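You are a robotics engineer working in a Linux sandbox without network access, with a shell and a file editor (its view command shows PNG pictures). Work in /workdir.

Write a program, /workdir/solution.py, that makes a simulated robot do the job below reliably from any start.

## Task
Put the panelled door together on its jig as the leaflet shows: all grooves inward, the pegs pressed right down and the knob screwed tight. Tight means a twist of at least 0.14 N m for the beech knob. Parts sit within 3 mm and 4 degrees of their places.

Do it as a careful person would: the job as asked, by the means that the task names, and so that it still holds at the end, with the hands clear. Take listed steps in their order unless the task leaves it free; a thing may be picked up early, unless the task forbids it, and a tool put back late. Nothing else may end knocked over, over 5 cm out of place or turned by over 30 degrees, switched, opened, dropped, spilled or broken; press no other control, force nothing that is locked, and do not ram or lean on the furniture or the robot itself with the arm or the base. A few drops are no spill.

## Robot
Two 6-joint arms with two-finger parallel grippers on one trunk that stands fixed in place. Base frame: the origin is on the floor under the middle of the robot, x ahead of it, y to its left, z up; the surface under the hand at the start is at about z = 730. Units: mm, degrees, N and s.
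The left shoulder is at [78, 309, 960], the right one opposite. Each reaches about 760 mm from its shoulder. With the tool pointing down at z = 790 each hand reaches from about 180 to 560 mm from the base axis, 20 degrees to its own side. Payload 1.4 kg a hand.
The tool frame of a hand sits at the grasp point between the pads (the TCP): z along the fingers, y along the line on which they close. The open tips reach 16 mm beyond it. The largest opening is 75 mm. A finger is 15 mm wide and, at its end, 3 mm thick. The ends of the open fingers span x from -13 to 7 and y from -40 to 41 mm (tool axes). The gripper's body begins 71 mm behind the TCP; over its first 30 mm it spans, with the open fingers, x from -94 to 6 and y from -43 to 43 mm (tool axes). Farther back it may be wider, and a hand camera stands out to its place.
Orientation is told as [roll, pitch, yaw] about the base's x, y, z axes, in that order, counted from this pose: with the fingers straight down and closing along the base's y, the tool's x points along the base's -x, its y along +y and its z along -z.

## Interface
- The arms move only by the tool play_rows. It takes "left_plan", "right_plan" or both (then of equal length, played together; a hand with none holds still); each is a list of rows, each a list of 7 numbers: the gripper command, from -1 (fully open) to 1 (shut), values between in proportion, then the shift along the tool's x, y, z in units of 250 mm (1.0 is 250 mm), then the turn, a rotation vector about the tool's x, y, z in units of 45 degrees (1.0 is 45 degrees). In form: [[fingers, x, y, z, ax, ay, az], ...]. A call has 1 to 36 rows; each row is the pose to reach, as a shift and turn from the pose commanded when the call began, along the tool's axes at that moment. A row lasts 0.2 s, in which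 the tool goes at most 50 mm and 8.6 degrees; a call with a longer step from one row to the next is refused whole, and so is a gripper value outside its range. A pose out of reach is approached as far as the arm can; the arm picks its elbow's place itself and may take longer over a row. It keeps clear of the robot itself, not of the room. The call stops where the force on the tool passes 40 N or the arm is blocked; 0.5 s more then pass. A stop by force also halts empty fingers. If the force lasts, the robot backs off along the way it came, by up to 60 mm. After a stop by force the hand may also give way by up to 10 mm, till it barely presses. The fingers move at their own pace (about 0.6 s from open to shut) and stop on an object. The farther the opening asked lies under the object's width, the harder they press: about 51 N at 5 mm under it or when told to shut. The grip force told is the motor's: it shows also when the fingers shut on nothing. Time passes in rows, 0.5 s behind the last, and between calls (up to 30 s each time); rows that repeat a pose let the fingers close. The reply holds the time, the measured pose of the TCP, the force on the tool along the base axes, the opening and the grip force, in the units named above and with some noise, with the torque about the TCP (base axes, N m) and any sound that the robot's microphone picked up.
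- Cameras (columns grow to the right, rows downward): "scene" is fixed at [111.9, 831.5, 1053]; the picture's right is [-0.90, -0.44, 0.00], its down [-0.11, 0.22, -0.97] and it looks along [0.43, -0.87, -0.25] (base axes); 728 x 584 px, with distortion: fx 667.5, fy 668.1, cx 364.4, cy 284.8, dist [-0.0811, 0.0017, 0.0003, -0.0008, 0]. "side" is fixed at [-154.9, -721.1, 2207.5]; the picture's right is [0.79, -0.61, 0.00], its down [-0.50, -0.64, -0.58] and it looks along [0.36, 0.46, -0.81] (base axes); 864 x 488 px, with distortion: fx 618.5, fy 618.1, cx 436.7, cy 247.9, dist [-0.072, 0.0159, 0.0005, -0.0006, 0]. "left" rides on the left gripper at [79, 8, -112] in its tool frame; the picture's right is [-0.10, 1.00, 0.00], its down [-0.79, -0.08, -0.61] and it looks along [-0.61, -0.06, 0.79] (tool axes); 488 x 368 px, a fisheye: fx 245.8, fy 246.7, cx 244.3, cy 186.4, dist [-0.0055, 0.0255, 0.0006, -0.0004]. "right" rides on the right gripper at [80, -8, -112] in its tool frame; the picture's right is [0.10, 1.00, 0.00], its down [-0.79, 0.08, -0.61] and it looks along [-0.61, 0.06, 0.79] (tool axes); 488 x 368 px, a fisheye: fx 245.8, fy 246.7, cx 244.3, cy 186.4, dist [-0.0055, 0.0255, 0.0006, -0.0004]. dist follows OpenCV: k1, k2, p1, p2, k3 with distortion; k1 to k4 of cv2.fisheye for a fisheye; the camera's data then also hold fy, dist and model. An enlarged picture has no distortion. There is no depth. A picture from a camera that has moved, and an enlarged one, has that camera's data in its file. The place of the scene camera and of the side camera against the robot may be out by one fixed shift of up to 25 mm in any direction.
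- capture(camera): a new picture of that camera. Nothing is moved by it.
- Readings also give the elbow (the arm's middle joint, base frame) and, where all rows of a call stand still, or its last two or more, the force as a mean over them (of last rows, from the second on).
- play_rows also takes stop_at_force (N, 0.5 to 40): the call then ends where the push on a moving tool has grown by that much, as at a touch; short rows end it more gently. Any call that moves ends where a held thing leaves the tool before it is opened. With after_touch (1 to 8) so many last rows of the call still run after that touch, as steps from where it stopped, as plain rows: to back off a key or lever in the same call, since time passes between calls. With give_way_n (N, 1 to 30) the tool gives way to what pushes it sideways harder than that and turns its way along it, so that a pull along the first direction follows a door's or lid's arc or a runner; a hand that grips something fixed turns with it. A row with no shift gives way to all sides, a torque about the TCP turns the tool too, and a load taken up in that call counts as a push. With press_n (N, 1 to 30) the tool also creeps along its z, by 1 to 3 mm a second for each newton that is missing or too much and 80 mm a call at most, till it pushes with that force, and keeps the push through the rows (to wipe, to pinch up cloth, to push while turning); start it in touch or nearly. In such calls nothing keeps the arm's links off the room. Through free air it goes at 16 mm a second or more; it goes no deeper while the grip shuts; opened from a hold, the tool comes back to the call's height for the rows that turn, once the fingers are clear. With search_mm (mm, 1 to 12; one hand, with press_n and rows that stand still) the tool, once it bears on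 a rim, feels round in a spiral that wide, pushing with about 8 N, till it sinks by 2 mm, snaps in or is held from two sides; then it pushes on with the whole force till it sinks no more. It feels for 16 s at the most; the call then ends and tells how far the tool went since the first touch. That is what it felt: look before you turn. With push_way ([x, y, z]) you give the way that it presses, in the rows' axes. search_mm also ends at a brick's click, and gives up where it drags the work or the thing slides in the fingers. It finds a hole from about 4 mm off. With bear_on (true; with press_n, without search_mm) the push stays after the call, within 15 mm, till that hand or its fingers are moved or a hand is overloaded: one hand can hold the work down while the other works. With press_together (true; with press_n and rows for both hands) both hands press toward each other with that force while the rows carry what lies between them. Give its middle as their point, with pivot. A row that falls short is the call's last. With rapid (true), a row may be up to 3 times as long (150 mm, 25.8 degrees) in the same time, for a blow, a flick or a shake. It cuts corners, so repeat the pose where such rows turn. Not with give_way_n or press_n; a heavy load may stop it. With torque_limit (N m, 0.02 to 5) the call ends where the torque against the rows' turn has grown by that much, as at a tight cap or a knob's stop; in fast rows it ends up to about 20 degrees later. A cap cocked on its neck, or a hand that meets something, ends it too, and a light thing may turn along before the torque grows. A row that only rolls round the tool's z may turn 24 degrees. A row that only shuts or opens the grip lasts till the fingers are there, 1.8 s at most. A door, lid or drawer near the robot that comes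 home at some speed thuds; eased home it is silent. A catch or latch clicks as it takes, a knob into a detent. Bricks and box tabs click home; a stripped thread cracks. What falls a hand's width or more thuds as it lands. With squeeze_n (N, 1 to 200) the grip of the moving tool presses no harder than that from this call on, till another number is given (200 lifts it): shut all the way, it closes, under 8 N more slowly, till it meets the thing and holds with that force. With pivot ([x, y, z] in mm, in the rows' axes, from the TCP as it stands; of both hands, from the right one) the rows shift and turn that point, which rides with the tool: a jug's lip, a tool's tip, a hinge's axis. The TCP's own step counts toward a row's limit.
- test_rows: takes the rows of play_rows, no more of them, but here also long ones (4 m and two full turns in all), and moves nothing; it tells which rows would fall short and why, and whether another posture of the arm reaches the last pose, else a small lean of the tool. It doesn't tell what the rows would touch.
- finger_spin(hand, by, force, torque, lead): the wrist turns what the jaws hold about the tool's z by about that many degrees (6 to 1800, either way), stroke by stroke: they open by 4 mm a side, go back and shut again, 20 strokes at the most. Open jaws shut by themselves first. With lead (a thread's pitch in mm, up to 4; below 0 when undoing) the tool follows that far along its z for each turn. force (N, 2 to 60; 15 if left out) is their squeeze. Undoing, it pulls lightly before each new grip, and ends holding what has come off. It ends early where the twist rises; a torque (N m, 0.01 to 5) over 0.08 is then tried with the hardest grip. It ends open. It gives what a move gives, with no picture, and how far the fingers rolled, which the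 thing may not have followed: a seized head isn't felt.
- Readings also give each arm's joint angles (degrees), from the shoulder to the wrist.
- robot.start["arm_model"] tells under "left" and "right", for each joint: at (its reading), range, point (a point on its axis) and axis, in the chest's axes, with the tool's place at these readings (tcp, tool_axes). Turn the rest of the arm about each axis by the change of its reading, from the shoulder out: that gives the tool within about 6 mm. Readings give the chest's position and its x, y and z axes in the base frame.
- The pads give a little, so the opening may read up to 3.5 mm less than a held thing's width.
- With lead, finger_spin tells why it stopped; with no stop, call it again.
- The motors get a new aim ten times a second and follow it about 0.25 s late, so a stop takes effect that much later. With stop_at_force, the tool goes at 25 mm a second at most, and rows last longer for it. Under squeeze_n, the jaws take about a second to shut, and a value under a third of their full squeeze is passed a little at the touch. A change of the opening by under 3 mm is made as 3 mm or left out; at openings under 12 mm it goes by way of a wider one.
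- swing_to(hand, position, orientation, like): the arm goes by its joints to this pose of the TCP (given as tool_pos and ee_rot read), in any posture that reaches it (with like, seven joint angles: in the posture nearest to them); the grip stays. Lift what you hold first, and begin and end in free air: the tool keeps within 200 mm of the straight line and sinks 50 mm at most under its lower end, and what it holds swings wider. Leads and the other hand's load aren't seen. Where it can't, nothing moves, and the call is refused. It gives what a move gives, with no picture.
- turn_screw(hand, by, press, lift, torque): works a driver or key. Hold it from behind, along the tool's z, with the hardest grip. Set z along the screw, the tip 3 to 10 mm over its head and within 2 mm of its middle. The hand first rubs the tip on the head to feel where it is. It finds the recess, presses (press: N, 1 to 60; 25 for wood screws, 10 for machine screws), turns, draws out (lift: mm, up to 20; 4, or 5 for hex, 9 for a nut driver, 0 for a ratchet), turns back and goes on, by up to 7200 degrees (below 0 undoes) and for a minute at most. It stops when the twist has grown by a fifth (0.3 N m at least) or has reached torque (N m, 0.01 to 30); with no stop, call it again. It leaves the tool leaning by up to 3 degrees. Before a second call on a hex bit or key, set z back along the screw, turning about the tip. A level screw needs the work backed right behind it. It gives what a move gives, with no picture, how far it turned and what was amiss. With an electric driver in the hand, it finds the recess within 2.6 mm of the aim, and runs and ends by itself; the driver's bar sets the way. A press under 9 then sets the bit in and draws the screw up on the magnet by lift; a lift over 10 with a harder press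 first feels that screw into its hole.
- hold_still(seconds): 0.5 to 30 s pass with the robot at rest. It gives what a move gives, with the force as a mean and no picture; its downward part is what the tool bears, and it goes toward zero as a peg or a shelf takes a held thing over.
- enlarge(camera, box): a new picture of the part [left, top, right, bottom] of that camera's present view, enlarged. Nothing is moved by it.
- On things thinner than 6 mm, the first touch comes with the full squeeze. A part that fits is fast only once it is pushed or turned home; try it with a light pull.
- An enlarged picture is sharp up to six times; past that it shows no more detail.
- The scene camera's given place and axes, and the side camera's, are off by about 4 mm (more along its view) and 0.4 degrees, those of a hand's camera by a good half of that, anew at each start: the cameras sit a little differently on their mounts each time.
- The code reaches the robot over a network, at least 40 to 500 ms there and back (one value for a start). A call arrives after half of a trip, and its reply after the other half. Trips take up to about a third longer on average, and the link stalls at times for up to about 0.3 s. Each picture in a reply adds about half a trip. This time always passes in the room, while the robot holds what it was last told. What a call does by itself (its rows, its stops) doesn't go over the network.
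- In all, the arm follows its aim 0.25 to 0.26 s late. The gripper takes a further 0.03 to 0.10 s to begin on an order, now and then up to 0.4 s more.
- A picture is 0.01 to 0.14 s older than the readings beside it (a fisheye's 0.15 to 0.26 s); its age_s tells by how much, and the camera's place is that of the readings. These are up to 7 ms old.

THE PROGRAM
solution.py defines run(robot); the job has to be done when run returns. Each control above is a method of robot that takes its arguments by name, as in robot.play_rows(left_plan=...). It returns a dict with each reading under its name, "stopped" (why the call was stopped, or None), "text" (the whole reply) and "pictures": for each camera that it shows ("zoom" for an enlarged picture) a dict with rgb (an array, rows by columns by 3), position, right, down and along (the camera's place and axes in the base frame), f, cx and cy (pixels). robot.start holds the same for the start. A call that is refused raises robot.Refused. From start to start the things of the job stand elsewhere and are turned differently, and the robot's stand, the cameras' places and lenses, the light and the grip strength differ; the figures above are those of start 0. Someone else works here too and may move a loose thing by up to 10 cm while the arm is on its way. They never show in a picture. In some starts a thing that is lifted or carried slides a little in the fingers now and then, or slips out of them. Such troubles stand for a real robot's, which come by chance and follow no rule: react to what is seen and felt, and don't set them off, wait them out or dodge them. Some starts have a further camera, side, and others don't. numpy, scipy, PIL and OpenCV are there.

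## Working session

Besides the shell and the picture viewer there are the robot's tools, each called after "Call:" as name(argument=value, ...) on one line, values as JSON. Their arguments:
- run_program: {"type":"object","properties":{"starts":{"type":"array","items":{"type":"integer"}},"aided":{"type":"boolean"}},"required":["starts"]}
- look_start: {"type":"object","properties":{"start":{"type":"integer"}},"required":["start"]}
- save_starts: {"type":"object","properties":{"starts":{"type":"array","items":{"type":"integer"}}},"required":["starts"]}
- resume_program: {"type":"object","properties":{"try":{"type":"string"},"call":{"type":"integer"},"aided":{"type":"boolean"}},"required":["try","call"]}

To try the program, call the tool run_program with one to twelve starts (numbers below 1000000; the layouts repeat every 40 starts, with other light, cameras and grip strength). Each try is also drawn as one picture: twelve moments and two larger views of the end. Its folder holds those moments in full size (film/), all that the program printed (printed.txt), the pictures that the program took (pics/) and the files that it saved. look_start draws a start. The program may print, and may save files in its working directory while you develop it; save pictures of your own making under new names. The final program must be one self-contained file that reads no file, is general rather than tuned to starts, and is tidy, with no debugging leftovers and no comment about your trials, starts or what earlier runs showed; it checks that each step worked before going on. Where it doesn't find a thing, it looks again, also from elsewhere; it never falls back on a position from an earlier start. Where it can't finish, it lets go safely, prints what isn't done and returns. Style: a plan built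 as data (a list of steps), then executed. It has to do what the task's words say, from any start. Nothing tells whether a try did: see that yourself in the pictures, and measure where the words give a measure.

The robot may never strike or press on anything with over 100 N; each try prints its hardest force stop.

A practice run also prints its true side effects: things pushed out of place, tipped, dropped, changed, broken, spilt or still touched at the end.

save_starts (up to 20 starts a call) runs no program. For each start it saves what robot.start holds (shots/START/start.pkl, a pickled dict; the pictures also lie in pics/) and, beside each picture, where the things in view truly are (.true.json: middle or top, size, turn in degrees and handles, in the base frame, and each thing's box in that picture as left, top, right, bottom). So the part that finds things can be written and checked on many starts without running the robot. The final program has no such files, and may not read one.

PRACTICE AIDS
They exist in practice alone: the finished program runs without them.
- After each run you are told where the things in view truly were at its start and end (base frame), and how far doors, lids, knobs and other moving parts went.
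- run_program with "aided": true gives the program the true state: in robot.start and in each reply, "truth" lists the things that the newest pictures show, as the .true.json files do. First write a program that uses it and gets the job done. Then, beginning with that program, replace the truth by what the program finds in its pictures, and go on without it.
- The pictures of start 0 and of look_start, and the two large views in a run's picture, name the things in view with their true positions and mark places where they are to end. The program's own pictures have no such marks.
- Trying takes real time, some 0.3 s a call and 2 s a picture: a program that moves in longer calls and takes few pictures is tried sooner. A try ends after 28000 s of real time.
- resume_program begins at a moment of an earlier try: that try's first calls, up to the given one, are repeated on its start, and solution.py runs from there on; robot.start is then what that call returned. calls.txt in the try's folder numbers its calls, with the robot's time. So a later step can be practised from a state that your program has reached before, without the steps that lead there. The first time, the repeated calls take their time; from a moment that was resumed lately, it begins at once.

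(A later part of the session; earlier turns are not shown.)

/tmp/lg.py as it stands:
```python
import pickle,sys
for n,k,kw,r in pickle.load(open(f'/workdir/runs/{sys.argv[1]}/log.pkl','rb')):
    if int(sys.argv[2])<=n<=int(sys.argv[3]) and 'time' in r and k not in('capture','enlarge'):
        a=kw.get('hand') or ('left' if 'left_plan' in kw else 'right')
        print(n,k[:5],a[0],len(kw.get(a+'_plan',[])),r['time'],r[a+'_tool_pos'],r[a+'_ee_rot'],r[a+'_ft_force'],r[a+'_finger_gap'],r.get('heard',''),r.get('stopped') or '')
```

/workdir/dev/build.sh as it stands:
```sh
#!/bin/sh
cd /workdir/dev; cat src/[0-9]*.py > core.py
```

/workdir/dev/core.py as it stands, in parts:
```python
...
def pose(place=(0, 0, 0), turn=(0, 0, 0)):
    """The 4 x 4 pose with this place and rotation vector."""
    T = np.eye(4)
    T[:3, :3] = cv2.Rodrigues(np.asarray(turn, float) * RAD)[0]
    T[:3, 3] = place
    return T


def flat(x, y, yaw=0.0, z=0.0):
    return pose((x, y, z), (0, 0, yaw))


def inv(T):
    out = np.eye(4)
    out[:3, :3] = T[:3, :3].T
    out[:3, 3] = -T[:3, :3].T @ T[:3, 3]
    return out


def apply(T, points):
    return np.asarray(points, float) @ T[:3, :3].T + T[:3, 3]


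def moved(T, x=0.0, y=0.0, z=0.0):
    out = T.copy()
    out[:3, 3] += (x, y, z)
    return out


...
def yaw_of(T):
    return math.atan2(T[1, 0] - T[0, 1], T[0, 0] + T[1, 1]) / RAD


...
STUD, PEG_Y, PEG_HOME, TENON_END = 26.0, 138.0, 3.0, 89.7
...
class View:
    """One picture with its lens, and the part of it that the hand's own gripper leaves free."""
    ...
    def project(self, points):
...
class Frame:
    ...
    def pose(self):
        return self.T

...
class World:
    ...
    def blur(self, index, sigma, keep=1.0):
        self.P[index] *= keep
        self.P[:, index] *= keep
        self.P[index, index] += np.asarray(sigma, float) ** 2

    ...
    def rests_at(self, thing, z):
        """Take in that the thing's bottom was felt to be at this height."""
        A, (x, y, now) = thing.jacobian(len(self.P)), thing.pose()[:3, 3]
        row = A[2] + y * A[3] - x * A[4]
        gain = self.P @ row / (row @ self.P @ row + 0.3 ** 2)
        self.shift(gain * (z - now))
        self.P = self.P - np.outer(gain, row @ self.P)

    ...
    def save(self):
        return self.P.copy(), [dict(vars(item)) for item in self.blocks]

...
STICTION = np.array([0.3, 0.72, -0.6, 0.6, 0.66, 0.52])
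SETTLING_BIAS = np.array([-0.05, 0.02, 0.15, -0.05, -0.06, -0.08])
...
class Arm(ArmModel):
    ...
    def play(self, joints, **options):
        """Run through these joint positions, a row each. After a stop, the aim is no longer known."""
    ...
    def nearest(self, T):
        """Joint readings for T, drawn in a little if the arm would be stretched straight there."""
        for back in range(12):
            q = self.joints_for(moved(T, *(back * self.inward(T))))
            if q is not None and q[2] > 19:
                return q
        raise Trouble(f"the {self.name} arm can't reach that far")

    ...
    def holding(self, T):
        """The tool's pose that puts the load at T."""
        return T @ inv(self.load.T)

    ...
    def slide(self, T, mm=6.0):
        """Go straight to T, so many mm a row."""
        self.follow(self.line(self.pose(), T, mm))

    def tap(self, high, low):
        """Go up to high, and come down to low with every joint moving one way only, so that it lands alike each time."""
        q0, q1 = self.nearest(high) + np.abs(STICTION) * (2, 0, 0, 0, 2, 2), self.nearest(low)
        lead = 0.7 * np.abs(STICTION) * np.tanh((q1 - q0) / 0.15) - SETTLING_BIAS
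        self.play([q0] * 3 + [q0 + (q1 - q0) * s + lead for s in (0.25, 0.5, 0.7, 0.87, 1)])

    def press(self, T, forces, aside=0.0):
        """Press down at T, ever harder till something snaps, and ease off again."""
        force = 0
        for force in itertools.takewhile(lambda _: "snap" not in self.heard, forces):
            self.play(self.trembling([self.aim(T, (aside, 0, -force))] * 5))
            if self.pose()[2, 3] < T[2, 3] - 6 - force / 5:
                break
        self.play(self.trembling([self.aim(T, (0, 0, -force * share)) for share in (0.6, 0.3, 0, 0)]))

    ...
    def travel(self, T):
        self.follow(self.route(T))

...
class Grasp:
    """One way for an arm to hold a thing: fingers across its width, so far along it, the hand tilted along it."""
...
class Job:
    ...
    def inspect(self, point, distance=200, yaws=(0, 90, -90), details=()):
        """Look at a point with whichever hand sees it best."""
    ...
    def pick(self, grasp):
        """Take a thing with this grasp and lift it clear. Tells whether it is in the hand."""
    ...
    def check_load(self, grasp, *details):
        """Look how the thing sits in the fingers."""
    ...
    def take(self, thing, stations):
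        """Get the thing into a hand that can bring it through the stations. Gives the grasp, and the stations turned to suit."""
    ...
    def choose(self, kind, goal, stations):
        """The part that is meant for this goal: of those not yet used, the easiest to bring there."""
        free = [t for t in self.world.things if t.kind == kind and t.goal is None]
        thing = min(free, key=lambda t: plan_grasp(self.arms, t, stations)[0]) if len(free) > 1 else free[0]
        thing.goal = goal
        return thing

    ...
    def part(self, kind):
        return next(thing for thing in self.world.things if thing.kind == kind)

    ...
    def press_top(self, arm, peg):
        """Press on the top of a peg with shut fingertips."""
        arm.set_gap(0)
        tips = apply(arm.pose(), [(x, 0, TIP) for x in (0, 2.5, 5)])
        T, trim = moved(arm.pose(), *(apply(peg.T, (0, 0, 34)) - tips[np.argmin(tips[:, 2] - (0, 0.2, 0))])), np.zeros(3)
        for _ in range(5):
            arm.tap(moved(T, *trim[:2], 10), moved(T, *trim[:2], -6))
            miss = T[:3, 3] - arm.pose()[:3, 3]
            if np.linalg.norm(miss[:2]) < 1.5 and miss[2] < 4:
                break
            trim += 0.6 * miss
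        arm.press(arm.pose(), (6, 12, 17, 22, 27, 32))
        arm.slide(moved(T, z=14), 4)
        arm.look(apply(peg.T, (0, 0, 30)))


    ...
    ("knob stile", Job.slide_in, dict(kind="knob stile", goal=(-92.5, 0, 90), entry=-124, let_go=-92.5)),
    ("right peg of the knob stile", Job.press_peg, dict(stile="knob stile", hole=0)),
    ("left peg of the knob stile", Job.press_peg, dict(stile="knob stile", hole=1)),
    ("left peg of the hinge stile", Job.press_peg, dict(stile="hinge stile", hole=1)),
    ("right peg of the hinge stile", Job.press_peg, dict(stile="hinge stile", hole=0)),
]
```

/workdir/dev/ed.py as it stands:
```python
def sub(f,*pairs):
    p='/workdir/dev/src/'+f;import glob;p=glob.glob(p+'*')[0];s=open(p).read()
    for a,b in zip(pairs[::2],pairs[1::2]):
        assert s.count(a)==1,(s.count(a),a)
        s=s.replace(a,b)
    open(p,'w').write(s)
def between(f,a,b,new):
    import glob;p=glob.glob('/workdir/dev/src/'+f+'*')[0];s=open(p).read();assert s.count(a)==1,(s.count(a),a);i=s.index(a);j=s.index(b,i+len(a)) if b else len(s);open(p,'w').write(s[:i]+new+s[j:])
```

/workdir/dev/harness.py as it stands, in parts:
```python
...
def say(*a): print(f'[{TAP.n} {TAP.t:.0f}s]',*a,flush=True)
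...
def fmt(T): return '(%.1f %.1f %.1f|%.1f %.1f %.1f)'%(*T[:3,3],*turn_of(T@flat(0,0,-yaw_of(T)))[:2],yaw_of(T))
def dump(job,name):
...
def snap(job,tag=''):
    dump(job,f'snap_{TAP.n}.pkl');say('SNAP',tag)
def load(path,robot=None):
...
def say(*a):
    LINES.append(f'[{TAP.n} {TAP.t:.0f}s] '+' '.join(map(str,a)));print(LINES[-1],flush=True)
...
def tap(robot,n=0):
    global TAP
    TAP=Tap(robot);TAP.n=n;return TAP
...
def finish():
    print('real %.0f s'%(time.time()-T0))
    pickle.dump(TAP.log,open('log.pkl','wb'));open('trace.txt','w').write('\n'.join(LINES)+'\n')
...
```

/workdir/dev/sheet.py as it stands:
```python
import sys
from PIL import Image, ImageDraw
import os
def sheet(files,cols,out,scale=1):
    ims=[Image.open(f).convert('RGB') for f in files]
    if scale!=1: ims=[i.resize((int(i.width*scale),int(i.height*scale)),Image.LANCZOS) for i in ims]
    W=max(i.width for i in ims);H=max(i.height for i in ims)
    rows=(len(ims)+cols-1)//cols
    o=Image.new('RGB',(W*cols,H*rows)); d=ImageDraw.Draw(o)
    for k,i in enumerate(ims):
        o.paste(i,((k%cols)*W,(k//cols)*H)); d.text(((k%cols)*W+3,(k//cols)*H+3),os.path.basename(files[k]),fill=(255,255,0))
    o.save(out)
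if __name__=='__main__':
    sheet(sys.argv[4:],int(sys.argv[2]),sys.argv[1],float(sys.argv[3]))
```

```bash
cd /workdir; cat runs/031_start8/trace.txt | cut -c1-170;python3 /tmp/lg.py 031_start8 568 576; python3 /tmp/lg.py 031_start8 595 603;python3 /tmp/lg.py 031_start8 620 628; python3 /tmp/lg.py 031_start8 672 684
```

```text
[542 0s] > pick peg right off0 tilt0
[546 1107s]  look r (-125.9 -204.2 64.9|0.2 0.0 29.8) corr [1.  0.7 0.2] p:24/1.00/1.0 F(-127.9 -205.1 2.0|0.0 0.0 0.0) [-1.5 -1.1 -0.2] 30.1
[549 1114s] < pick True
[550 1114s]  look r (-125.8 -203.4 62.9|-0.2 0.2 30.2) corr [-0.6  0.7  0.2] p:15/1.00/1.0 L(-126.0 -203.6 22.4|-0.0 -0.2 30.1) [ 0.2  0.  -0.8] 8.8
[552 1118s]  look r (-88.0 -121.7 75.7|-0.0 0.2 44.7) corr [ 0.9 -0.2 -0.2] p:16/1.00/1.0 L(-88.3 -121.8 35.1|0.8 -0.8 44.6) [-0.2 -0.4 -0.7] 8.8
[553 1120s]   tap aim [ -90.7 -120.4   12. ] got [ -89.3 -119.4   18.9] [0.6, 0.2, 5.4]
[555 1120s]  look r (-88.9 -117.5 59.7|-0.9 0.6 45.4) corr [-0.9  1.   0.2] p:34/1.00/1.0 L(-89.6 -118.3 19.5|-0.1 -0.6 45.4) [0.6 0.2 5.4] 8.8
[557 1124s]   tap aim [ -91.5 -139.    13. ] got [ -90.  -136.9   18.9] [0.4, -0.5, 7.3]
[558 1126s]   tap aim [ -91.9 -139.9   13. ] got [ -91.2 -138.6   14.5] [-0.4, -0.3, 0.2]
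[567 1140s]  look r (-89.2 -137.3 67.2|-1.1 1.4 45.3) corr [ 0.2 -0.1 -0.2] p:34/1.00/1.0 F(-90.5 -138.5 5.1|0.0 0.0 0.0) [-0.1  0.2  0.4] 29.7
[569 1144s]   tap aim [ -88.3 -136.3   49. ] got [ -88.  -135.8   52. ] [0.5, 0.5, 4.3]
[576 1152s]  look r (-87.8 -134.9 66.8|-1.6 1.6 45.5) corr [ 0.2  1.6 -0.2] j:57/0.88/0.6 ks:149/0.85/0.5 p:22/1.00/1.0 F(-90.4 -138.5 5.0|0.0 0.0 0.0) [ 0.3 -0.4  0.2] 0
[576 1152s] 10 right peg of the knob stile (from 542) (-90.4 -138.5 5.0|0.0 0.0 0.0)
[576 1152s] > pick peg left off0 tilt8
[581 1171s]  look l (-131.7 -242.7 67.8|-0.4 -8.0 -179.9) corr [-1.2 -0.8 -0.6] k:39/0.77/0.4 p:25/1.00/1.0 F(-127.9 -243.1 2.0|0.0 0.0 -0.0) [-0.3  1.1  0.4] 29.7
[586 1184s] < pick True
[587 1184s]  look l (-130.8 -241.4 62.9|0.1 -7.8 179.8) corr [-0.6  0.5 -1. ] k:38/0.76/0.5 p:4/1.00/1.0 L(-131.1 -241.6 26.1|0.0 -0.0 179.8) [ 0.5 -1.2  0.8] 8.8
[590 1193s]  look l (-89.9 118.8 69.5|2.2 7.5 -15.2) corr [ 0.7 -0.  -0.3] p:6/1.00/1.0 L(-89.4 118.8 32.7|0.2 -0.1 -15.3) [ 0.2  0.  -2.5] 8.8
[591 1196s]   tap aim [-89.7 120.1  12. ] got [-89.4 118.4  15.1] [-0.9, 1.1, 4.0]
[593 1196s]  look l (-89.8 118.9 52.5|1.9 7.3 -15.1) corr [0.1 0.1 0.5] p:12/1.00/1.0 L(-90.2 119.0 19.0|-0.2 -1.1 -15.1) [-0.9  1.1  4. ] 8.8
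[595 1200s]   tap aim [-89.8 139.1  13. ] got [-89.7 138.5  13.1] [0.3, 0.2, 1.1]
[604 1214s]  look l (-89.0 137.7 60.4|2.3 8.7 -15.0) corr [ 0.5  0.1 -0.5] mr:16/0.75/0.5 p:26/1.00/1.0 F(-89.6 138.1 2.9|0.0 0.0 0.0) [ 1.  -0.5 -0.8] 29.7
[604 1214s] 11 left peg of the knob stile (from 576) (-89.6 138.1 2.9|0.0 0.0 0.0)
[604 1214s] > pick peg left off0 tilt-24
[607 1222s]  look l (-130.0 -279.4 70.9|-21.0 -12.1 -59.9) corr [ 0.9  0.3 -0.1] p:22/1.00/1.0 F(-128.0 -281.1 2.0|0.0 0.0 0.0) [-0.2 -0.2 -0.7] 29.7
[612 1235s] < pick True
[613 1235s]  look l (-130.5 -280.0 69.3|-21.1 -12.2 -60.2) corr [ 0.5 -1.1  3.7] k:18/0.72/0.7 p:19/1.00/1.0 L(-127.9 -283.3 25.6|0.1 -0.5 -60.1) [ 1.5 -2.  -0.1] 8.8
[615 1242s]  look l (59.2 118.1 72.7|-6.6 -22.6 -15.2) corr [-0.2 -1.  -0. ] p:21/1.00/1.0 L(62.7 117.4 29.2|0.3 0.5 -15.2) [ 0.7  0.  -0.3] 8.8
[616 1245s]   tap aim [ 66.3 119.7  12. ] got [ 66.8 119.1  18.6] [-0.6, 0.3, 4.9]
[618 1245s]  look l (62.8 120.1 63.0|-6.7 -23.5 -14.9) corr [ 0.2 -0.1  0.6] p:50/1.00/1.0 L(66.7 119.3 19.8|0.2 -0.6 -14.9) [-0.6  0.3  4.9] 8.8
[620 1249s]   tap aim [ 66.  138.1  13. ] got [ 67.  137.4  16.4] [0.3, 0.5, 0.7]
[629 1263s]  look l (62.6 138.8 68.9|-6.8 -22.7 -14.7) corr [ 0.2  0.6 -0.2] p:34/1.00/1.0 F(66.3 137.7 2.7|0.0 0.0 0.0) [ 0.1 -0.3 -1.6] 29.7
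[629 1263s] 12 left peg of the hinge stile (from 604) (66.3 137.7 2.7|0.0 0.0 0.0)
[629 1263s] > pick peg right off0 tilt0
[633 1275s]  look r (-126.3 -318.4 64.9|0.2 -0.1 14.7) corr [0.6 1.  0.2] p:23/1.00/1.0 F(-128.0 -319.1 2.0|0.0 0.0 -0.0) [-1.3 -1.  -0.5] 30.1
[636 1282s] < pick True
[637 1282s]  look r (-126.2 -318.1 63.1|0.0 0.0 15.1) corr [-0.3  0.4 -0.1] p:16/0.81/1.0 L(-127.3 -318.6 22.7|-0.1 -0.0 15.1) [-0.2  0.2 -0.2] 8.8
[639 1289s]  look r (67.0 -119.7 77.4|-0.1 0.1 134.9) corr [-0.  -1.3  0.5] p:18/1.00/1.0 L(67.7 -120.3 36.6|0.7 0.6 134.9) [-1.8  0.2  0.6] 8.8
[640 1292s]   tap aim [  66.2 -120.3   12. ] got [  67.9 -118.9   18.8] [-1.2, 0.7, 3.7]
[642 1292s]  look r (65.8 -114.4 59.9|-0.6 -0.9 134.9) corr [-1.1  1.2  0.3] p:38/1.00/1.0 L(67.2 -115.4 19.4|0.7 -0.3 134.9) [-1.2  0.7  3.7] 8.8
[644 1296s]   tap aim [  65.1 -139.1   13. ] got [  65.3 -136.7   19.1] [-1.8, 1.2, 5.7]
[645 1298s]   tap aim [  65.6 -140.1   13. ] got [  65.5 -138.2   19.3] [-2.4, -0.8, 4.8]
[646 1300s]   tap aim [  66.  -140.1   13. ] got [  67.1 -138.    19.1] [0.1, 0.3, 4.7]
[647 1303s]   tap aim [  66.6 -140.3   13. ] got [  69.4 -138.6   18.9] [-0.2, 0.9, 4.6]
[648 1305s]   tap aim [  64.6 -139.    13. ] got [  63.9 -140.6   19.1] [0.1, -0.4, 6.0]
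[649 1307s]   tap aim [  64.8 -137.3   13. ] got [  65.9 -137.8   19.2] [-0.2, 0.3, 5.2]
[650 1309s]   tap aim [  64.4 -138.6   13. ] got [  64.3 -138.5   19.3] [0.2, 0.6, 5.5]
[651 1311s]   tap aim [  66.2 -139.2   13. ] got [  66.9 -137.6   19. ] [-1.2, 0.8, 5.2]
[653 1313s]  look r (67.9 -118.5 79.7|-1.1 -1.1 134.8) corr [ 0.5 -1.6  0.3] p:16/1.00/1.0 L(69.2 -119.7 39.5|0.6 -0.1 134.7) [-1.  -1.1  1.3] 8.8
[654 1316s]   tap aim [  65.6 -121.2   12. ] got [  67.2 -120.9   19.3] [-0.9, -0.2, 3.4]
[656 1316s]  look r (65.6 -116.3 59.5|-1.8 -1.6 135.1) corr [-1.1  1.2 -0.1] j:212/0.75/0.6 p:37/1.00/1.0 L(67.1 -117.9 19.6|0.6 -0.2 134.9) [-0.9 -0.2  3.4] 8.8
[658 1320s]   tap aim [  67.3 -138.8   13. ] got [  66.4 -137.2   19.4] [0.2, 0.5, 4.8]
[659 1322s]   tap aim [  67.9 -137.8   13. ] got [  68.7 -136.2   19.5] [0.1, 0.8, 5.7]
[660 1324s]   tap aim [  65.7 -137.4   13. ] got [  66.2 -137.9   19.1] [-0.8, 0.2, 5.2]
[661 1326s]   tap aim [  64.1 -136.9   13. ] got [  65.1 -139.5   14.9] [0.0, -0.6, -0.3]
[670 1340s]  look r (63.4 -136.2 64.8|-2.8 -1.2 135.1) corr [-0.3 -1.  -0.8] hs:98/0.90/0.5 lm:71/0.76/0.6 p:29/1.00/1.0 F(66.2 -138.2 3.5|0.0 0.0 0.0) [ 1.3  1.6 -0.4] 2
[672 1344s]   tap aim [  64.1 -135.6   47.4] got [  65.5 -134.9   51.2] [0.8, 0.5, 2.8]
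[673 1346s]   tap aim [  63.3 -136.1   47.4] got [  61.9 -137.9   51.5] [-0.1, 0.4, 5.4]
[674 1348s]   tap aim [  64.6 -134.7   47.4] got [  67.  -132.9   51.1] [1.4, 0.8, 2.0]
[675 1351s]   tap aim [  62.9 -136.3   47.4] got [  62.  -137.6   51.3] [-0.6, 1.1, 4.2]
[676 1353s]   tap aim [  64.1 -135.2   47.4] got [  66.8 -133.4   51.4] [0.0, 1.6, 3.5]
[684 1364s]  look r (62.6 -131.9 63.3|-3.0 -0.9 135.4) corr [-1.   0.8 -0.5] p:22/1.00/1.0 F(66.2 -138.2 3.3|0.0 0.0 0.0) [0.7 0.7 0.8] 0.0
[684 1364s] 13 right peg of the hinge stile (from 629) (66.2 -138.2 3.3|0.0 0.0 0.0)
[684 1364s] SNAP 
568 play_ r 2 1141.4 [343.8, -82.9, 820.8] [1.4, 2.3, 43.2] [0.1, -0.6, -0.7] 0.0  
569 play_ r 8 1143.6 [346.2, -80.5, 804.6] [1.4, 2.0, 43.2] [0.5, 0.5, 4.3] 0.0  
570 play_ r 6 1145.4 [346.3, -79.1, 804.3] [1.2, 1.8, 43.4] [0.5, -0.7, 6.1] 0.0  
571 play_ r 6 1147.2 [347.3, -80.9, 803.3] [0.8, 2.0, 43.3] [0.3, 0.2, 12.3] 0.0  
572 play_ r 6 1149.0 [346.5, -80.4, 802.0] [1.1, 2.1, 43.3] [-0.3, 0.5, 16.2] 0.0 snap 
573 play_ r 5 1150.5 [345.9, -80.5, 804.3] [1.2, 2.3, 43.3] [0.5, 0.1, 0.2] 0.0  
574 play_ r 7 1152.5 [345.6, -81.6, 819.3] [1.2, 2.7, 43.3] [0.3, -0.4, 0.2] 0.0  
595 play_ l 8 1199.7 [345.4, 189.8, 795.7] [1.0, 6.6, -15.1] [0.3, 0.2, 1.1] 8.8  
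596 play_ l 14 1203.1 [346.7, 188.9, 786.3] [1.1, 7.1, -15.5] [-2.3, 0.0, 1.3] 8.8  
597 play_ l 6 1204.9 [347.7, 188.3, 785.5] [1.1, 6.3, -15.3] [0.1, 0.0, 3.5] 8.8  
598 play_ l 6 1206.6 [347.8, 187.8, 784.8] [1.1, 6.3, -15.3] [0.4, 0.1, 7.8] 8.8  
599 play_ l 6 1208.4 [347.6, 187.9, 784.0] [1.0, 6.3, -15.3] [0.2, -0.3, 10.4] 8.8 snap 
600 play_ l 5 1210.0 [346.2, 188.7, 785.8] [1.0, 6.6, -15.4] [-0.2, 0.4, -0.1] 8.8  
601 play_ l 2 1211.1 [346.3, 188.7, 786.2] [1.0, 6.6, -15.4] [1.6, 0.5, -0.5] 29.7  
602 play_ l 9 1213.5 [345.0, 189.4, 809.8] [1.1, 7.0, -15.4] [1.0, -0.5, -0.8] 29.7  
620 play_ l 8 1249.0 [499.6, 190.0, 814.1] [0.1, -26.4, -14.6] [0.3, 0.5, 0.7] 8.8  
621 play_ l 14 1252.3 [499.9, 189.7, 801.8] [0.3, -26.4, -14.7] [-1.9, 1.0, 0.6] 8.8  
622 play_ l 6 1254.1 [499.6, 189.4, 800.7] [0.5, -25.9, -14.7] [0.0, -0.3, 4.4] 8.8  
623 play_ l 6 1255.9 [498.5, 189.2, 799.6] [0.3, -25.9, -14.5] [-0.6, -1.1, 7.9] 8.8  
624 play_ l 6 1257.6 [497.7, 189.5, 797.9] [0.1, -25.9, -14.6] [2.1, 0.4, 11.0] 8.8 snap 
625 play_ l 5 1259.3 [499.3, 189.8, 801.3] [0.3, -26.3, -14.6] [-1.0, 1.5, -1.5] 8.8  
626 play_ l 2 1260.5 [499.3, 189.4, 801.6] [0.3, -26.4, -14.6] [0.4, -0.2, -0.4] 29.7  
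627 play_ l 9 1262.8 [499.0, 189.0, 823.7] [0.3, -25.9, -14.7] [0.1, -0.3, -1.6] 29.7  
672 play_ r 8 1344.1 [500.9, -80.9, 803.4] [0.5, 2.1, 132.9] [0.8, 0.5, 2.8] 0.0  
673 play_ r 8 1346.3 [497.3, -84.0, 803.7] [1.6, 2.2, 133.0] [-0.1, 0.4, 5.4] 0.0  
674 play_ r 8 1348.5 [502.4, -79.0, 803.3] [0.1, 2.2, 133.0] [1.4, 0.8, 2.0] 0.0  
675 play_ r 8 1350.6 [497.4, -83.7, 803.4] [1.2, 2.5, 132.8] [-0.6, 1.1, 4.2] 0.0  
676 play_ r 8 1352.9 [502.2, -79.5, 803.5] [0.2, 2.2, 133.1] [0.0, 1.6, 3.5] 0.0  
677 play_ r 6 1354.6 [501.0, -78.6, 802.3] [0.6, 2.0, 133.3] [-0.5, 1.0, 5.9] 0.0  
678 play_ r 6 1356.4 [500.6, -79.0, 800.7] [0.6, 2.5, 133.1] [-0.5, -0.1, 10.9] 0.0  
679 play_ r 6 1358.2 [500.1, -78.9, 799.7] [0.8, 2.3, 133.3] [-1.1, -0.4, 16.4] 0.0  
680 play_ r 6 1360.0 [499.0, -79.7, 798.2] [1.1, 2.7, 133.2] [-0.4, 1.1, 20.5] 0.0 snap 
681 play_ r 5 1361.6 [502.4, -79.0, 803.0] [0.3, 2.4, 133.3] [0.7, -0.4, 0.7] 0.0  
682 play_ r 7 1363.5 [498.4, -81.2, 816.0] [1.2, 1.9, 133.3] [0.7, 0.7, 0.8] 0.0  
```

```bash
cd /workdir; cat > /tmp/e.py <<'EOF'
import sys;sys.path.insert(0,'/workdir/dev')
from ed import *
between('5','''        q0, q1 = self.nearest(high) + np.abs(STICTION) * (2, 0''','''
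    def press(''','''        q0, q1, band = self.nearest(high), self.nearest(low), np.abs(STICTION)
        way = np.where(q1 - q0 > band / 2, 1, -1)
        run_up = q0 - way * band * 2.2 * (np.abs(q1 - q0) < 2.5 * band)
        self.play([run_up] * 3 + [q0 + (q1 - q0) * s + 0.8 * way * band - SETTLING_BIAS for s in (0, 0.25, 0.5, 0.7, 0.87, 1)])
''')
sub('7','(6, 12, 17, 22, 27, 32)','(8, 14, 20, 25, 30, 35)')
between('8','''    ("right peg of the knob stile"''',None,'''    ("left peg of the knob stile", Job.press_peg, dict(stile="knob stile", hole=1)),
    ("left peg of the hinge stile", Job.press_peg, dict(stile="hinge stile", hole=1)),
    ("right peg of the knob stile", Job.press_peg, dict(stile="knob stile", hole=0)),
    ("right peg of the hinge stile", Job.press_peg, dict(stile="hinge stile", hole=0)),
]
''')
EOF
python3 /tmp/e.py; sh dev/build.sh; cat > solution.py <<'EOF'
import sys;sys.path.insert(0,'/workdir/dev')
from harness import *
import harness
def run(robot):
    r=tap(robot,684);job=load('/workdir/runs/031_start8/snap_684.pkl',r)
    try:
        stile=job.part('knob stile')
        seat=lambda z,yaw=0: flat(*apply(stile.T,(STUD,0,0))[:2],yaw,z)
        st=[seat(46),seat(14)]
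        thing=job.choose('knob',st[1],st)
        arm,_=job.inspect(apply(thing.T,(0,0,10)),170,(0,45,-45,90,-90),[apply(thing.T,(0,0,10))])
        grasp,(over,_)=job.take(thing,st);arm=grasp.arm
        say(arm.name,fmt(over),grasp.tilt)
        job.check_load(grasp,thing.pose()[:3,3])
        arm.travel(moved(arm.holding(over),0,-30,0))
        job.check_load(grasp,thing.pose()[:3,3])
        job.g=None
        snap(job)
        tool=lambda z:arm.holding(seat(z,yaw_of(over)))
        arm.tap(moved(tool(32),0,-30),moved(tool(12),0,-30))
        job.world.blur(thing.index, (0.3, 0, 1.5, 0, 0, 0));job.world.rests_at(thing,19.5)
        job.check_load(grasp,seat(20)[:3,3]+(0,-15,0))
        arm.slide(moved(tool(44),0,-30))
        trim=np.zeros(3)
        for aside in [(0,0),(0,0),(0,0),(1.5,0),(0,1.5),(-1.5,0),(0,-1.5),(3,0),(0,3),(-3,0),(0,-3),(0,0)]:
            arm.tap(*(moved(tool(z),*(trim+(*aside,0))) for z in (44,22)))
            trim[:2]+=0.6*(seat(0)[:2,3]+aside-thing.pose()[:2,3])
            say(aside,(thing.pose()[:3,3]-seat(0)[:3,3]).round(1),arm.reply[arm.name+'_ft_force'])
        job.check_load(grasp,seat(30)[:3,3])
        snap(job)
    except Trouble as e: say('TROUBLE',e)
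    finally: finish()
EOF
```

```text
(no output)
```

Call:
resume_program(try="031_start8", call=684)

```text
start 8: the program ran to its end; ended at 1431 s after 35 calls; force stops 0; side effects: door knob is still touched; picture: runs/032_start8/film.png
truly, at the start (base frame, mm): knob stile middle [582.0, 55.0, 766.0], turned -90.0 degrees; end rail middle [497.0, 277.0, 760.0], turned -90.0 degrees; end rail middle [497.0, 417.0, 760.0], turned -90.0 degrees; middle rail middle [497.0, 347.0, 760.0], turned -90.0 degrees; long muntin middle [359.0, 345.0, 760.0], turned -90.0 degrees; short muntin middle [297.0, 325.0, 760.0], turned -90.0 degrees; long panel middle [563.0, -230.0, 759.0], turned -90.0 degrees; short panel middle [387.0, -177.0, 759.0], turned -90.0 degrees; long panel middle [476.0, -230.0, 759.0], turned -90.0 degrees; short panel middle [387.0, -294.0, 759.0], turned -90.0 degrees; walnut peg middle [307.0, -150.0, 769.0], turned -90.0 degrees; walnut peg middle [307.0, -188.0, 769.0], turned -90.0 degrees; walnut peg middle [307.0, -226.0, 769.0], turned -90.0 degrees; walnut peg middle [307.0, -264.0, 769.0], turned -90.0 degrees; beech knob middle [307.0, -317.0, 765.0], turned -90.0 degrees; door jig board middle [435.0, 55.0, 747.0], turned -90.0 degrees
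truly, at the end (base frame, mm): knob stile middle [343.0, 55.0, 766.0], turned -90.0 degrees; end rail middle [424.0, -85.0, 760.0], turned -90.0 degrees; end rail middle [423.0, 195.0, 760.0], turned 90.0 degrees; middle rail middle [423.0, 81.0, 760.0], turned -90.0 degrees; long muntin middle [423.0, -1.0, 760.0], turned 90.0 degrees; short muntin middle [423.0, 137.0, 760.0], turned 90.0 degrees; long panel middle [385.0, -1.0, 759.0], turned 90.0 degrees; short panel middle [462.0, 137.0, 759.0], turned -90.0 degrees; long panel middle [461.0, -1.0, 759.0], turned -90.0 degrees; short panel middle [385.0, 137.0, 759.0], turned -90.0 degrees; walnut peg middle [346.0, -83.0, 770.0], turned -77.0 degrees; walnut peg middle [346.0, 193.0, 770.0], turned 78.0 degrees; walnut peg middle [501.0, 193.0, 770.0], turned -46.0 degrees; walnut peg middle [502.0, -83.0, 770.0], turned 32.0 degrees; beech knob middle [341.0, 84.0, 797.0], turned 74.0 degrees; door jig board middle [435.0, 55.0, 747.0], turned -90.0 degrees
[695 1386s] right (-93.2 26.2 46.0|0.0 0.0 165.0) 0
[701 1396s] SNAP 
[706 1405s] (0, 0) [-0.6  2.3 30.8] [-0.6, 0.8, 4.7]
[707 1408s] (0, 0) [ 0.3  0.8 31.2] [-1.2, 0.9, 5.4]
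[708 1410s] (0, 0) [-0.2  0.4 31.1] [-1.8, 0.5, 6.3]
[709 1412s] (1.5, 0) [ 0.8 -0.3 30.9] [-1.2, 0.3, 6.9]
[710 1415s] (0, 1.5) [ 0.6  1.7 31.1] [-1.3, -0.2, 5.4]
[711 1417s] (-1.5, 0) [-1.1 -1.1 31.1] [0.7, 1.3, 6.7]
[712 1419s] (0, -1.5) [-0.2 -0.6 31. ] [-1.1, 0.2, 6.5]
[713 1422s] (3, 0) [ 4.2  0.6 31.4] [-0.7, 0.9, 5.7]
[714 1424s] (0, 3) [-0.   3.9 31. ] [-0.7, 0.7, 4.6]
[715 1426s] (-3, 0) [-2.8 -1.4 30.7] [-1.3, 0.0, 5.0]
[716 1429s] (0, -3) [-2.1 -2.5 30.8] [-0.9, 0.0, 5.2]
[717 1431s] (0, 0) [ 0.6  0.4 31.1] [-1.9, -0.2, 5.6]
[719 1431s] SNAP 
real 371 s
```

```bash
cd /workdir; cat runs/032_start8/trace.txt | cut -c1-190 | grep -v tap; ls runs/032_start8 runs/032_start8/pics
```

```text
[687 1371s]  look r (-77.1 -363.6 55.5|0.1 9.5 0.3) corr [ 1.8  1.4 -0.5]   [ 0.4 -0.5  0.7] 0.0
[687 1371s] > pick knob right off0 tilt0
[690 1375s]  look r (-126.4 -372.0 57.4|-0.1 0.5 -0.2) corr [-0.2  0.7 -0.2] k:56/0.95/0.7 F(-127.5 -372.4 0.0|0.0 0.0 -0.0) [ 0.4 -0.6 -0.1] 50.0
[694 1386s] < pick True
[695 1386s]  look r (-125.2 -372.6 58.5|-0.0 -0.0 -0.1) corr [0.2 0.2 0.2] k:30/0.57/0.4 L(-127.1 -372.7 29.1|-0.0 -0.2 -0.1) [-0.2 -0.6 -1. ] 28.7
[695 1386s]  look r (-125.2 -372.5 58.5|-0.0 -0.0 -0.1) corr [0.2 0.2 0.2] k:33/0.67/0.6 L(-127.4 -373.3 28.3|1.0 -2.6 -0.2) [-0.2 -0.6 -1. ] 28.7
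[695 1386s]  look r (-125.2 -372.6 58.5|-0.0 -0.0 -0.1) corr [0.2 0.2 0.2] k:31/0.81/0.5 L(-127.1 -372.8 32.7|0.2 -5.2 -0.8) [-0.2 -0.6 -1. ] 28.7
[695 1386s] right (-93.2 26.2 46.0|0.0 0.0 165.0) 0
[697 1386s]  look r (-125.4 -372.7 58.7|-0.0 0.0 -0.1) corr [-0.2 -0.1  0.1] k:63/0.68/0.4 L(-127.1 -372.7 32.5|0.6 -5.1 1.5) [-0.2 -0.6 -1. ] 28.7
[697 1386s]  look r (-125.4 -372.7 58.7|-0.0 0.0 -0.1) corr [-0.2 -0.1  0.1] k:64/0.67/0.4 L(-127.3 -372.9 33.1|0.8 -5.9 3.4) [-0.2 -0.6 -1. ] 28.7
[697 1386s]  look r (-125.4 -372.7 58.7|-0.0 0.0 -0.1) corr [-0.2 -0.1  0.1] k:65/0.63/0.0 L(-127.6 -373.1 34.7|1.9 -8.5 1.9) [-0.2 -0.6 -1. ] 28.7
[701 1396s]  look r (-95.2 -3.6 73.5|-1.1 -5.2 163.1) corr [ 0.7 -1.7 -0.8] mr:22/0.50/0.0 k:35/0.60/0.6 L(-90.7 -4.8 46.5|-0.6 0.1 163.8) [-0.4  0.2  0.5] 28.7
[701 1396s]  look r (-95.2 -3.6 73.5|-1.1 -5.2 163.1) corr [ 0.7 -1.7 -0.8] mr:22/0.50/0.0 k:35/0.69/0.7 L(-90.4 -4.9 46.2|-0.4 1.1 163.9) [-0.4  0.2  0.5] 28.7
[701 1396s]  look r (-95.2 -3.6 73.5|-1.1 -5.2 163.1) corr [ 0.7 -1.7 -0.8] mr:22/0.50/0.0 k:35/0.40/0.4 L(-90.5 -4.8 46.7|-0.7 -1.9 165.1) [-0.4  0.2  0.5] 28.7
[701 1396s] SNAP 
[704 1400s]  look r (-100.4 2.5 49.9|-0.3 -6.3 164.5) corr [-1.2  0.7  0.8] mr:18/0.50/0.0 k:36/0.78/0.8 L(-96.3 1.8 19.9|0.1 -0.9 165.5) [-0.4  0.4  6. ] 28.7
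[704 1400s]  look r (-100.4 2.5 49.9|-0.3 -6.3 164.5) corr [-1.2  0.7  0.8] mr:18/0.50/0.0 k:36/0.72/0.7 L(-96.1 1.8 20.0|-0.0 -1.5 165.9) [-0.4  0.4  6. ] 28.7
[704 1400s]  look r (-100.4 2.5 49.9|-0.3 -6.3 164.5) corr [-1.2  0.7  0.8] mr:18/0.50/0.0 k:36/0.78/0.8 L(-95.9 1.6 20.0|-0.6 -2.5 163.5) [-0.4  0.4  6. ] 28.7
[706 1405s] (0, 0) [-0.6  2.3 30.8] [-0.6, 0.8, 4.7]
[707 1408s] (0, 0) [ 0.3  0.8 31.2] [-1.2, 0.9, 5.4]
[708 1410s] (0, 0) [-0.2  0.4 31.1] [-1.8, 0.5, 6.3]
[709 1412s] (1.5, 0) [ 0.8 -0.3 30.9] [-1.2, 0.3, 6.9]
[710 1415s] (0, 1.5) [ 0.6  1.7 31.1] [-1.3, -0.2, 5.4]
[711 1417s] (-1.5, 0) [-1.1 -1.1 31.1] [0.7, 1.3, 6.7]
[712 1419s] (0, -1.5) [-0.2 -0.6 31. ] [-1.1, 0.2, 6.5]
[713 1422s] (3, 0) [ 4.2  0.6 31.4] [-0.7, 0.9, 5.7]
[714 1424s] (0, 3) [-0.   3.9 31. ] [-0.7, 0.7, 4.6]
[715 1426s] (-3, 0) [-2.8 -1.4 30.7] [-1.3, 0.0, 5.0]
[716 1429s] (0, -3) [-2.1 -2.5 30.8] [-0.9, 0.0, 5.2]
[717 1431s] (0, 0) [ 0.6  0.4 31.1] [-1.9, -0.2, 5.6]
[719 1431s]  look r (-97.0 29.8 61.1|-0.2 -5.6 164.1) corr [-1.   0.1 -0.1] k:36/0.67/0.6 L(-93.5 29.3 31.2|0.3 0.0 165.3) [-1.9 -0.2  5.6] 28.7
[719 1431s]  look r (-97.0 29.8 61.1|-0.2 -5.6 164.1) corr [-1.   0.1 -0.1] k:36/0.64/0.6 L(-93.7 29.3 31.3|0.4 1.0 165.5) [-1.9 -0.2  5.6] 28.7
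[719 1431s]  look r (-97.0 29.8 61.1|-0.2 -5.6 164.1) corr [-1.   0.1 -0.1] k:36/0.67/0.6 L(-93.7 29.3 30.9|0.5 -0.3 165.8) [-1.9 -0.2  5.6] 28.7
[719 1431s] SNAP 
runs/032_start8:
calls.txt
film
film.png
log.pkl
look_0687.jpg
look_0690.jpg
look_0695.jpg
look_0697.jpg
look_0701.jpg
look_0704.jpg
look_0719.jpg
pics
printed.txt
snap_701.pkl
snap_719.pkl
solution.py
trace.txt

runs/032_start8/pics:
749_zoom.json
749_zoom.png
751_right.json
751_right.png
752_zoom.json
752_zoom.png
755_right.json
755_right.png
760_right.json
760_right.png
761_right.json
761_right.png
762_zoom.json
762_zoom.png
765_right.json
765_right.png
766_zoom.json
766_zoom.png
768_right.json
768_right.png
769_zoom.json
769_zoom.png
784_right.json
784_right.png
785_zoom.json
785_zoom.png
```

```bash
cd /workdir/runs/032_start8; python3 - <<'EOF'
from PIL import Image
fs=['look_0687.jpg','look_0697.jpg','look_0704.jpg','look_0719.jpg']
ims=[Image.open(f) for f in fs];print([i.size for i in ims])
S=Image.new('RGB',(1268,1268))
for k,i in enumerate(ims): S.paste(i.crop((634,0,1268,634)),(634*(k%2),634*(k//2)))
S.save('/tmp/s.png')
EOF
```

```text
[(1268, 634), (1268, 634), (1268, 634), (1268, 634)]
```

View /tmp/s.png

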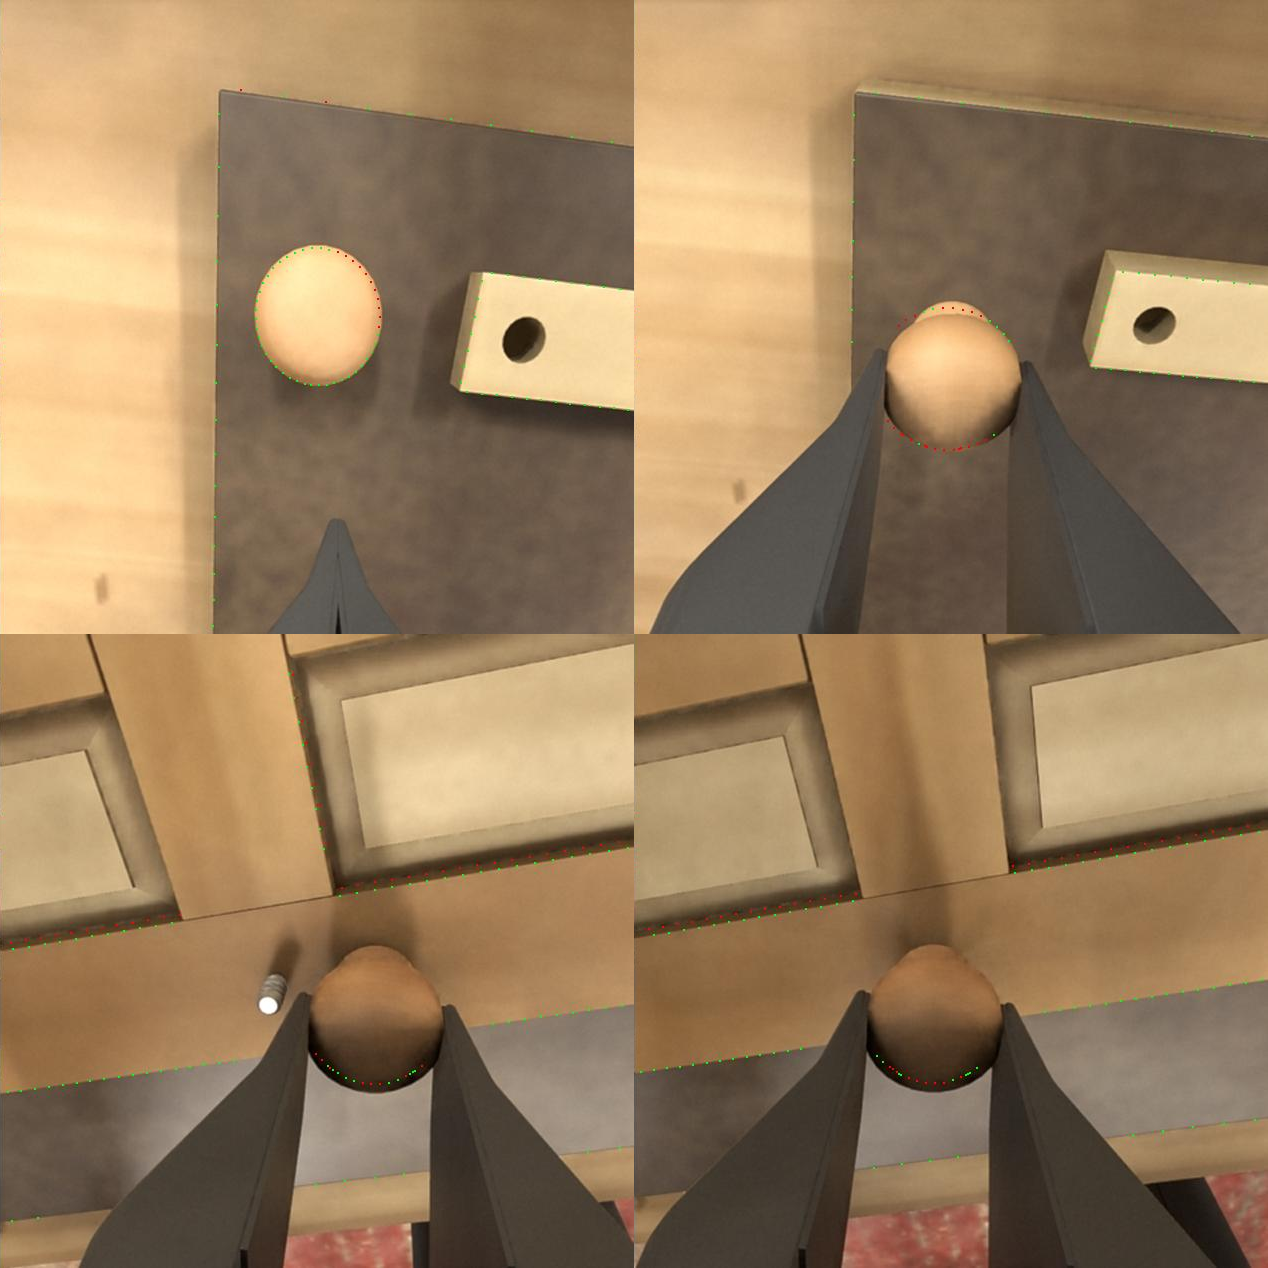

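```bash
cd /workdir; cat > solution.py <<'EOF'
import sys;sys.path.insert(0,'/workdir/dev')
from harness import *
import harness
def run(robot):
    r=tap(robot,684);job=load('/workdir/runs/031_start8/snap_684.pkl',r)
    try:
        stile=job.part('knob stile');knob=job.part('knob')
        arm=job.arms[1]
        V=View(r.capture(camera='scene')['pictures']['scene'])
        def zoom(p,name):
            px=V.project(apply(inv(job.world.base.T@V.given),[p]))[0]
            c=(px-40).round().astype(int).tolist()
            z=r.enlarge(camera='scene',box=c+[c[0]+80,c[1]+80])['pictures']['zoom']
            pickle.dump((z,job.world.base.T,p),open(name+'.pkl','wb'));cv2.imwrite(name+'.png',z['rgb'][...,::-1])
        zoom(apply(knob.T,(0,0,15)),'k0')
        zoom(apply(stile.T,(STUD,0,26)),'k1')
        g=Grasp(arm,knob,0,0,0)
        job.pick(g)
        arm.travel(arm.holding(flat(-130,100,80,70)))
        zoom(apply(knob.pose(),(0,0,15)),'k2')
        arm.travel(moved(pose(turn=(35,0,0))@arm.holding(flat(0,0,80,0)),-130,100,110))
        zoom(apply(knob.pose(),(0,0,15)),'k3')
    except Trouble as e: say('TROUBLE',e)
    finally: finish()
EOF
```

```text
(no output)
```

Call:
resume_program(try="031_start8", call=684)

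```text
start 8: the program ran to its end; ended at 1380 s after 9 calls; force stops 0; side effects: door knob is still touched; picture: runs/033_start8/film.png
truly, at the start (base frame, mm): knob stile middle [582.0, 55.0, 766.0], turned -90.0 degrees; end rail middle [497.0, 277.0, 760.0], turned -90.0 degrees; end rail middle [497.0, 417.0, 760.0], turned -90.0 degrees; middle rail middle [497.0, 347.0, 760.0], turned -90.0 degrees; long muntin middle [359.0, 345.0, 760.0], turned -90.0 degrees; short muntin middle [297.0, 325.0, 760.0], turned -90.0 degrees; long panel middle [563.0, -230.0, 759.0], turned -90.0 degrees; short panel middle [387.0, -177.0, 759.0], turned -90.0 degrees; long panel middle [476.0, -230.0, 759.0], turned -90.0 degrees; short panel middle [387.0, -294.0, 759.0], turned -90.0 degrees; walnut peg middle [307.0, -150.0, 769.0], turned -90.0 degrees; walnut peg middle [307.0, -188.0, 769.0], turned -90.0 degrees; walnut peg middle [307.0, -226.0, 769.0], turned -90.0 degrees; walnut peg middle [307.0, -264.0, 769.0], turned -90.0 degrees; beech knob middle [307.0, -317.0, 765.0], turned -90.0 degrees; door jig board middle [435.0, 55.0, 747.0], turned -90.0 degrees
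truly, at the end (base frame, mm): knob stile middle [342.0, 55.0, 766.0], turned -90.0 degrees; end rail middle [423.0, -85.0, 760.0], turned -90.0 degrees; end rail middle [423.0, 195.0, 760.0], turned 90.0 degrees; middle rail middle [423.0, 81.0, 760.0], turned -90.0 degrees; long muntin middle [423.0, -1.0, 760.0], turned 90.0 degrees; short muntin middle [423.0, 137.0, 760.0], turned 90.0 degrees; long panel middle [385.0, -1.0, 759.0], turned 90.0 degrees; short panel middle [462.0, 137.0, 759.0], turned -90.0 degrees; long panel middle [461.0, -1.0, 759.0], turned -90.0 degrees; short panel middle [385.0, 137.0, 759.0], turned -90.0 degrees; walnut peg middle [345.0, -83.0, 770.0], turned -77.0 degrees; walnut peg middle [345.0, 193.0, 770.0], turned 78.0 degrees; walnut peg middle [501.0, 193.0, 770.0], turned -46.0 degrees; walnut peg middle [502.0, -83.0, 770.0], turned 32.0 degrees; beech knob middle [307.0, -317.0, 794.0], turned -90.0 degrees; door jig board middle [435.0, 55.0, 747.0], turned -90.0 degrees
[693 1380s] TROUBLE the right arm can't reach that far
real 13 s
```

```bash
cd /workdir; sed -i 's/flat(-130,100,80,70)/flat(-130,-20,100,70)/; s/flat(0,0,80,0)),-130,100,110/flat(0,0,100,0)),-130,-20,110/; s/turn=(35,0,0)/turn=(30,0,0)/' solution.py; python3 dev/sheet.py /tmp/s.png 2 1 runs/033_start8/k0.png runs/033_start8/k1.png
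```

```text
(no output)
```

View /tmp/s.png

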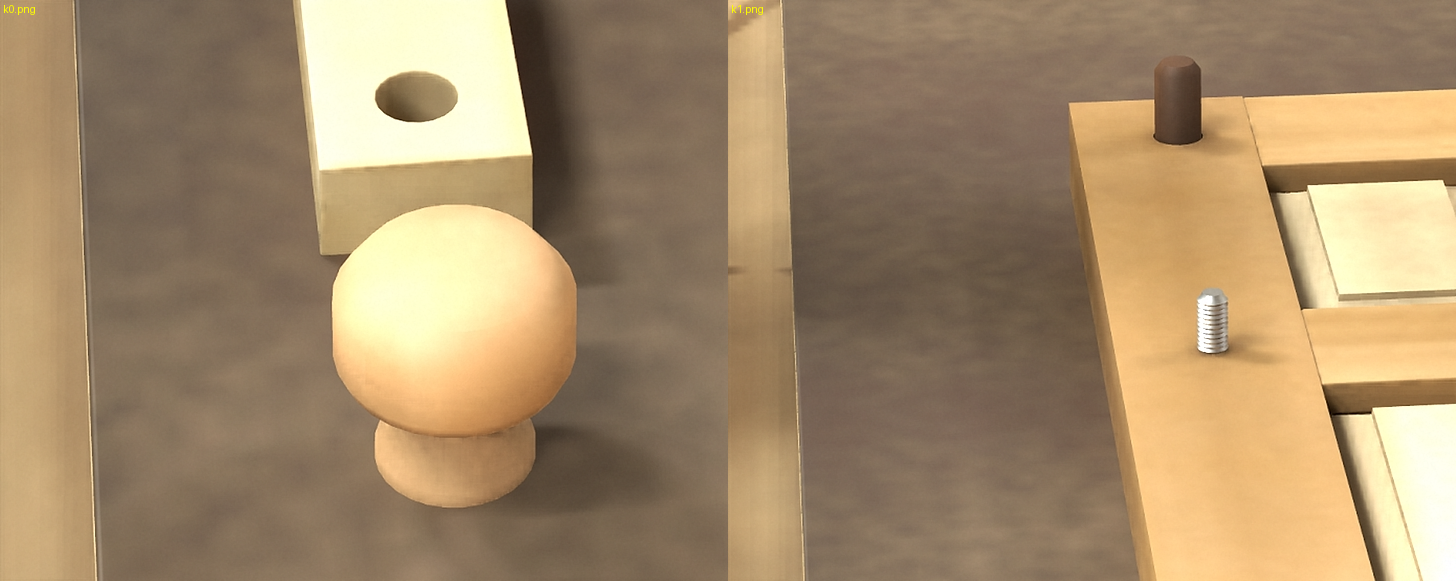

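Call:
resume_program(try="031_start8", call=684)

```text
start 8: the program ran to its end; ended at 1389 s after 13 calls; force stops 0; side effects: door knob is still touched; picture: runs/034_start8/film.png
truly, at the start (base frame, mm): knob stile middle [582.0, 55.0, 766.0], turned -90.0 degrees; end rail middle [497.0, 277.0, 760.0], turned -90.0 degrees; end rail middle [497.0, 417.0, 760.0], turned -90.0 degrees; middle rail middle [497.0, 347.0, 760.0], turned -90.0 degrees; long muntin middle [359.0, 345.0, 760.0], turned -90.0 degrees; short muntin middle [297.0, 325.0, 760.0], turned -90.0 degrees; long panel middle [563.0, -230.0, 759.0], turned -90.0 degrees; short panel middle [387.0, -177.0, 759.0], turned -90.0 degrees; long panel middle [476.0, -230.0, 759.0], turned -90.0 degrees; short panel middle [387.0, -294.0, 759.0], turned -90.0 degrees; walnut peg middle [307.0, -150.0, 769.0], turned -90.0 degrees; walnut peg middle [307.0, -188.0, 769.0], turned -90.0 degrees; walnut peg middle [307.0, -226.0, 769.0], turned -90.0 degrees; walnut peg middle [307.0, -264.0, 769.0], turned -90.0 degrees; beech knob middle [307.0, -317.0, 765.0], turned -90.0 degrees; door jig board middle [435.0, 55.0, 747.0], turned -90.0 degrees
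truly, at the end (base frame, mm): knob stile middle [342.0, 55.0, 766.0], turned -90.0 degrees; end rail middle [423.0, -85.0, 760.0], turned -90.0 degrees; end rail middle [423.0, 195.0, 760.0], turned 90.0 degrees; middle rail middle [423.0, 81.0, 760.0], turned -90.0 degrees; long muntin middle [423.0, -1.0, 760.0], turned 90.0 degrees; short muntin middle [423.0, 137.0, 760.0], turned 90.0 degrees; long panel middle [385.0, -1.0, 759.0], turned 90.0 degrees; short panel middle [462.0, 137.0, 759.0], turned -90.0 degrees; long panel middle [461.0, -1.0, 759.0], turned -90.0 degrees; short panel middle [385.0, 137.0, 759.0], turned -90.0 degrees; walnut peg middle [345.0, -83.0, 770.0], turned -77.0 degrees; walnut peg middle [345.0, 193.0, 770.0], turned 78.0 degrees; walnut peg middle [501.0, 193.0, 770.0], turned -46.0 degrees; walnut peg middle [502.0, -83.0, 770.0], turned 32.0 degrees; beech knob middle [305.0, 28.0, 871.0], turned 9.0 degrees; door jig board middle [435.0, 55.0, 747.0], turned -90.0 degrees
real 23 s
```

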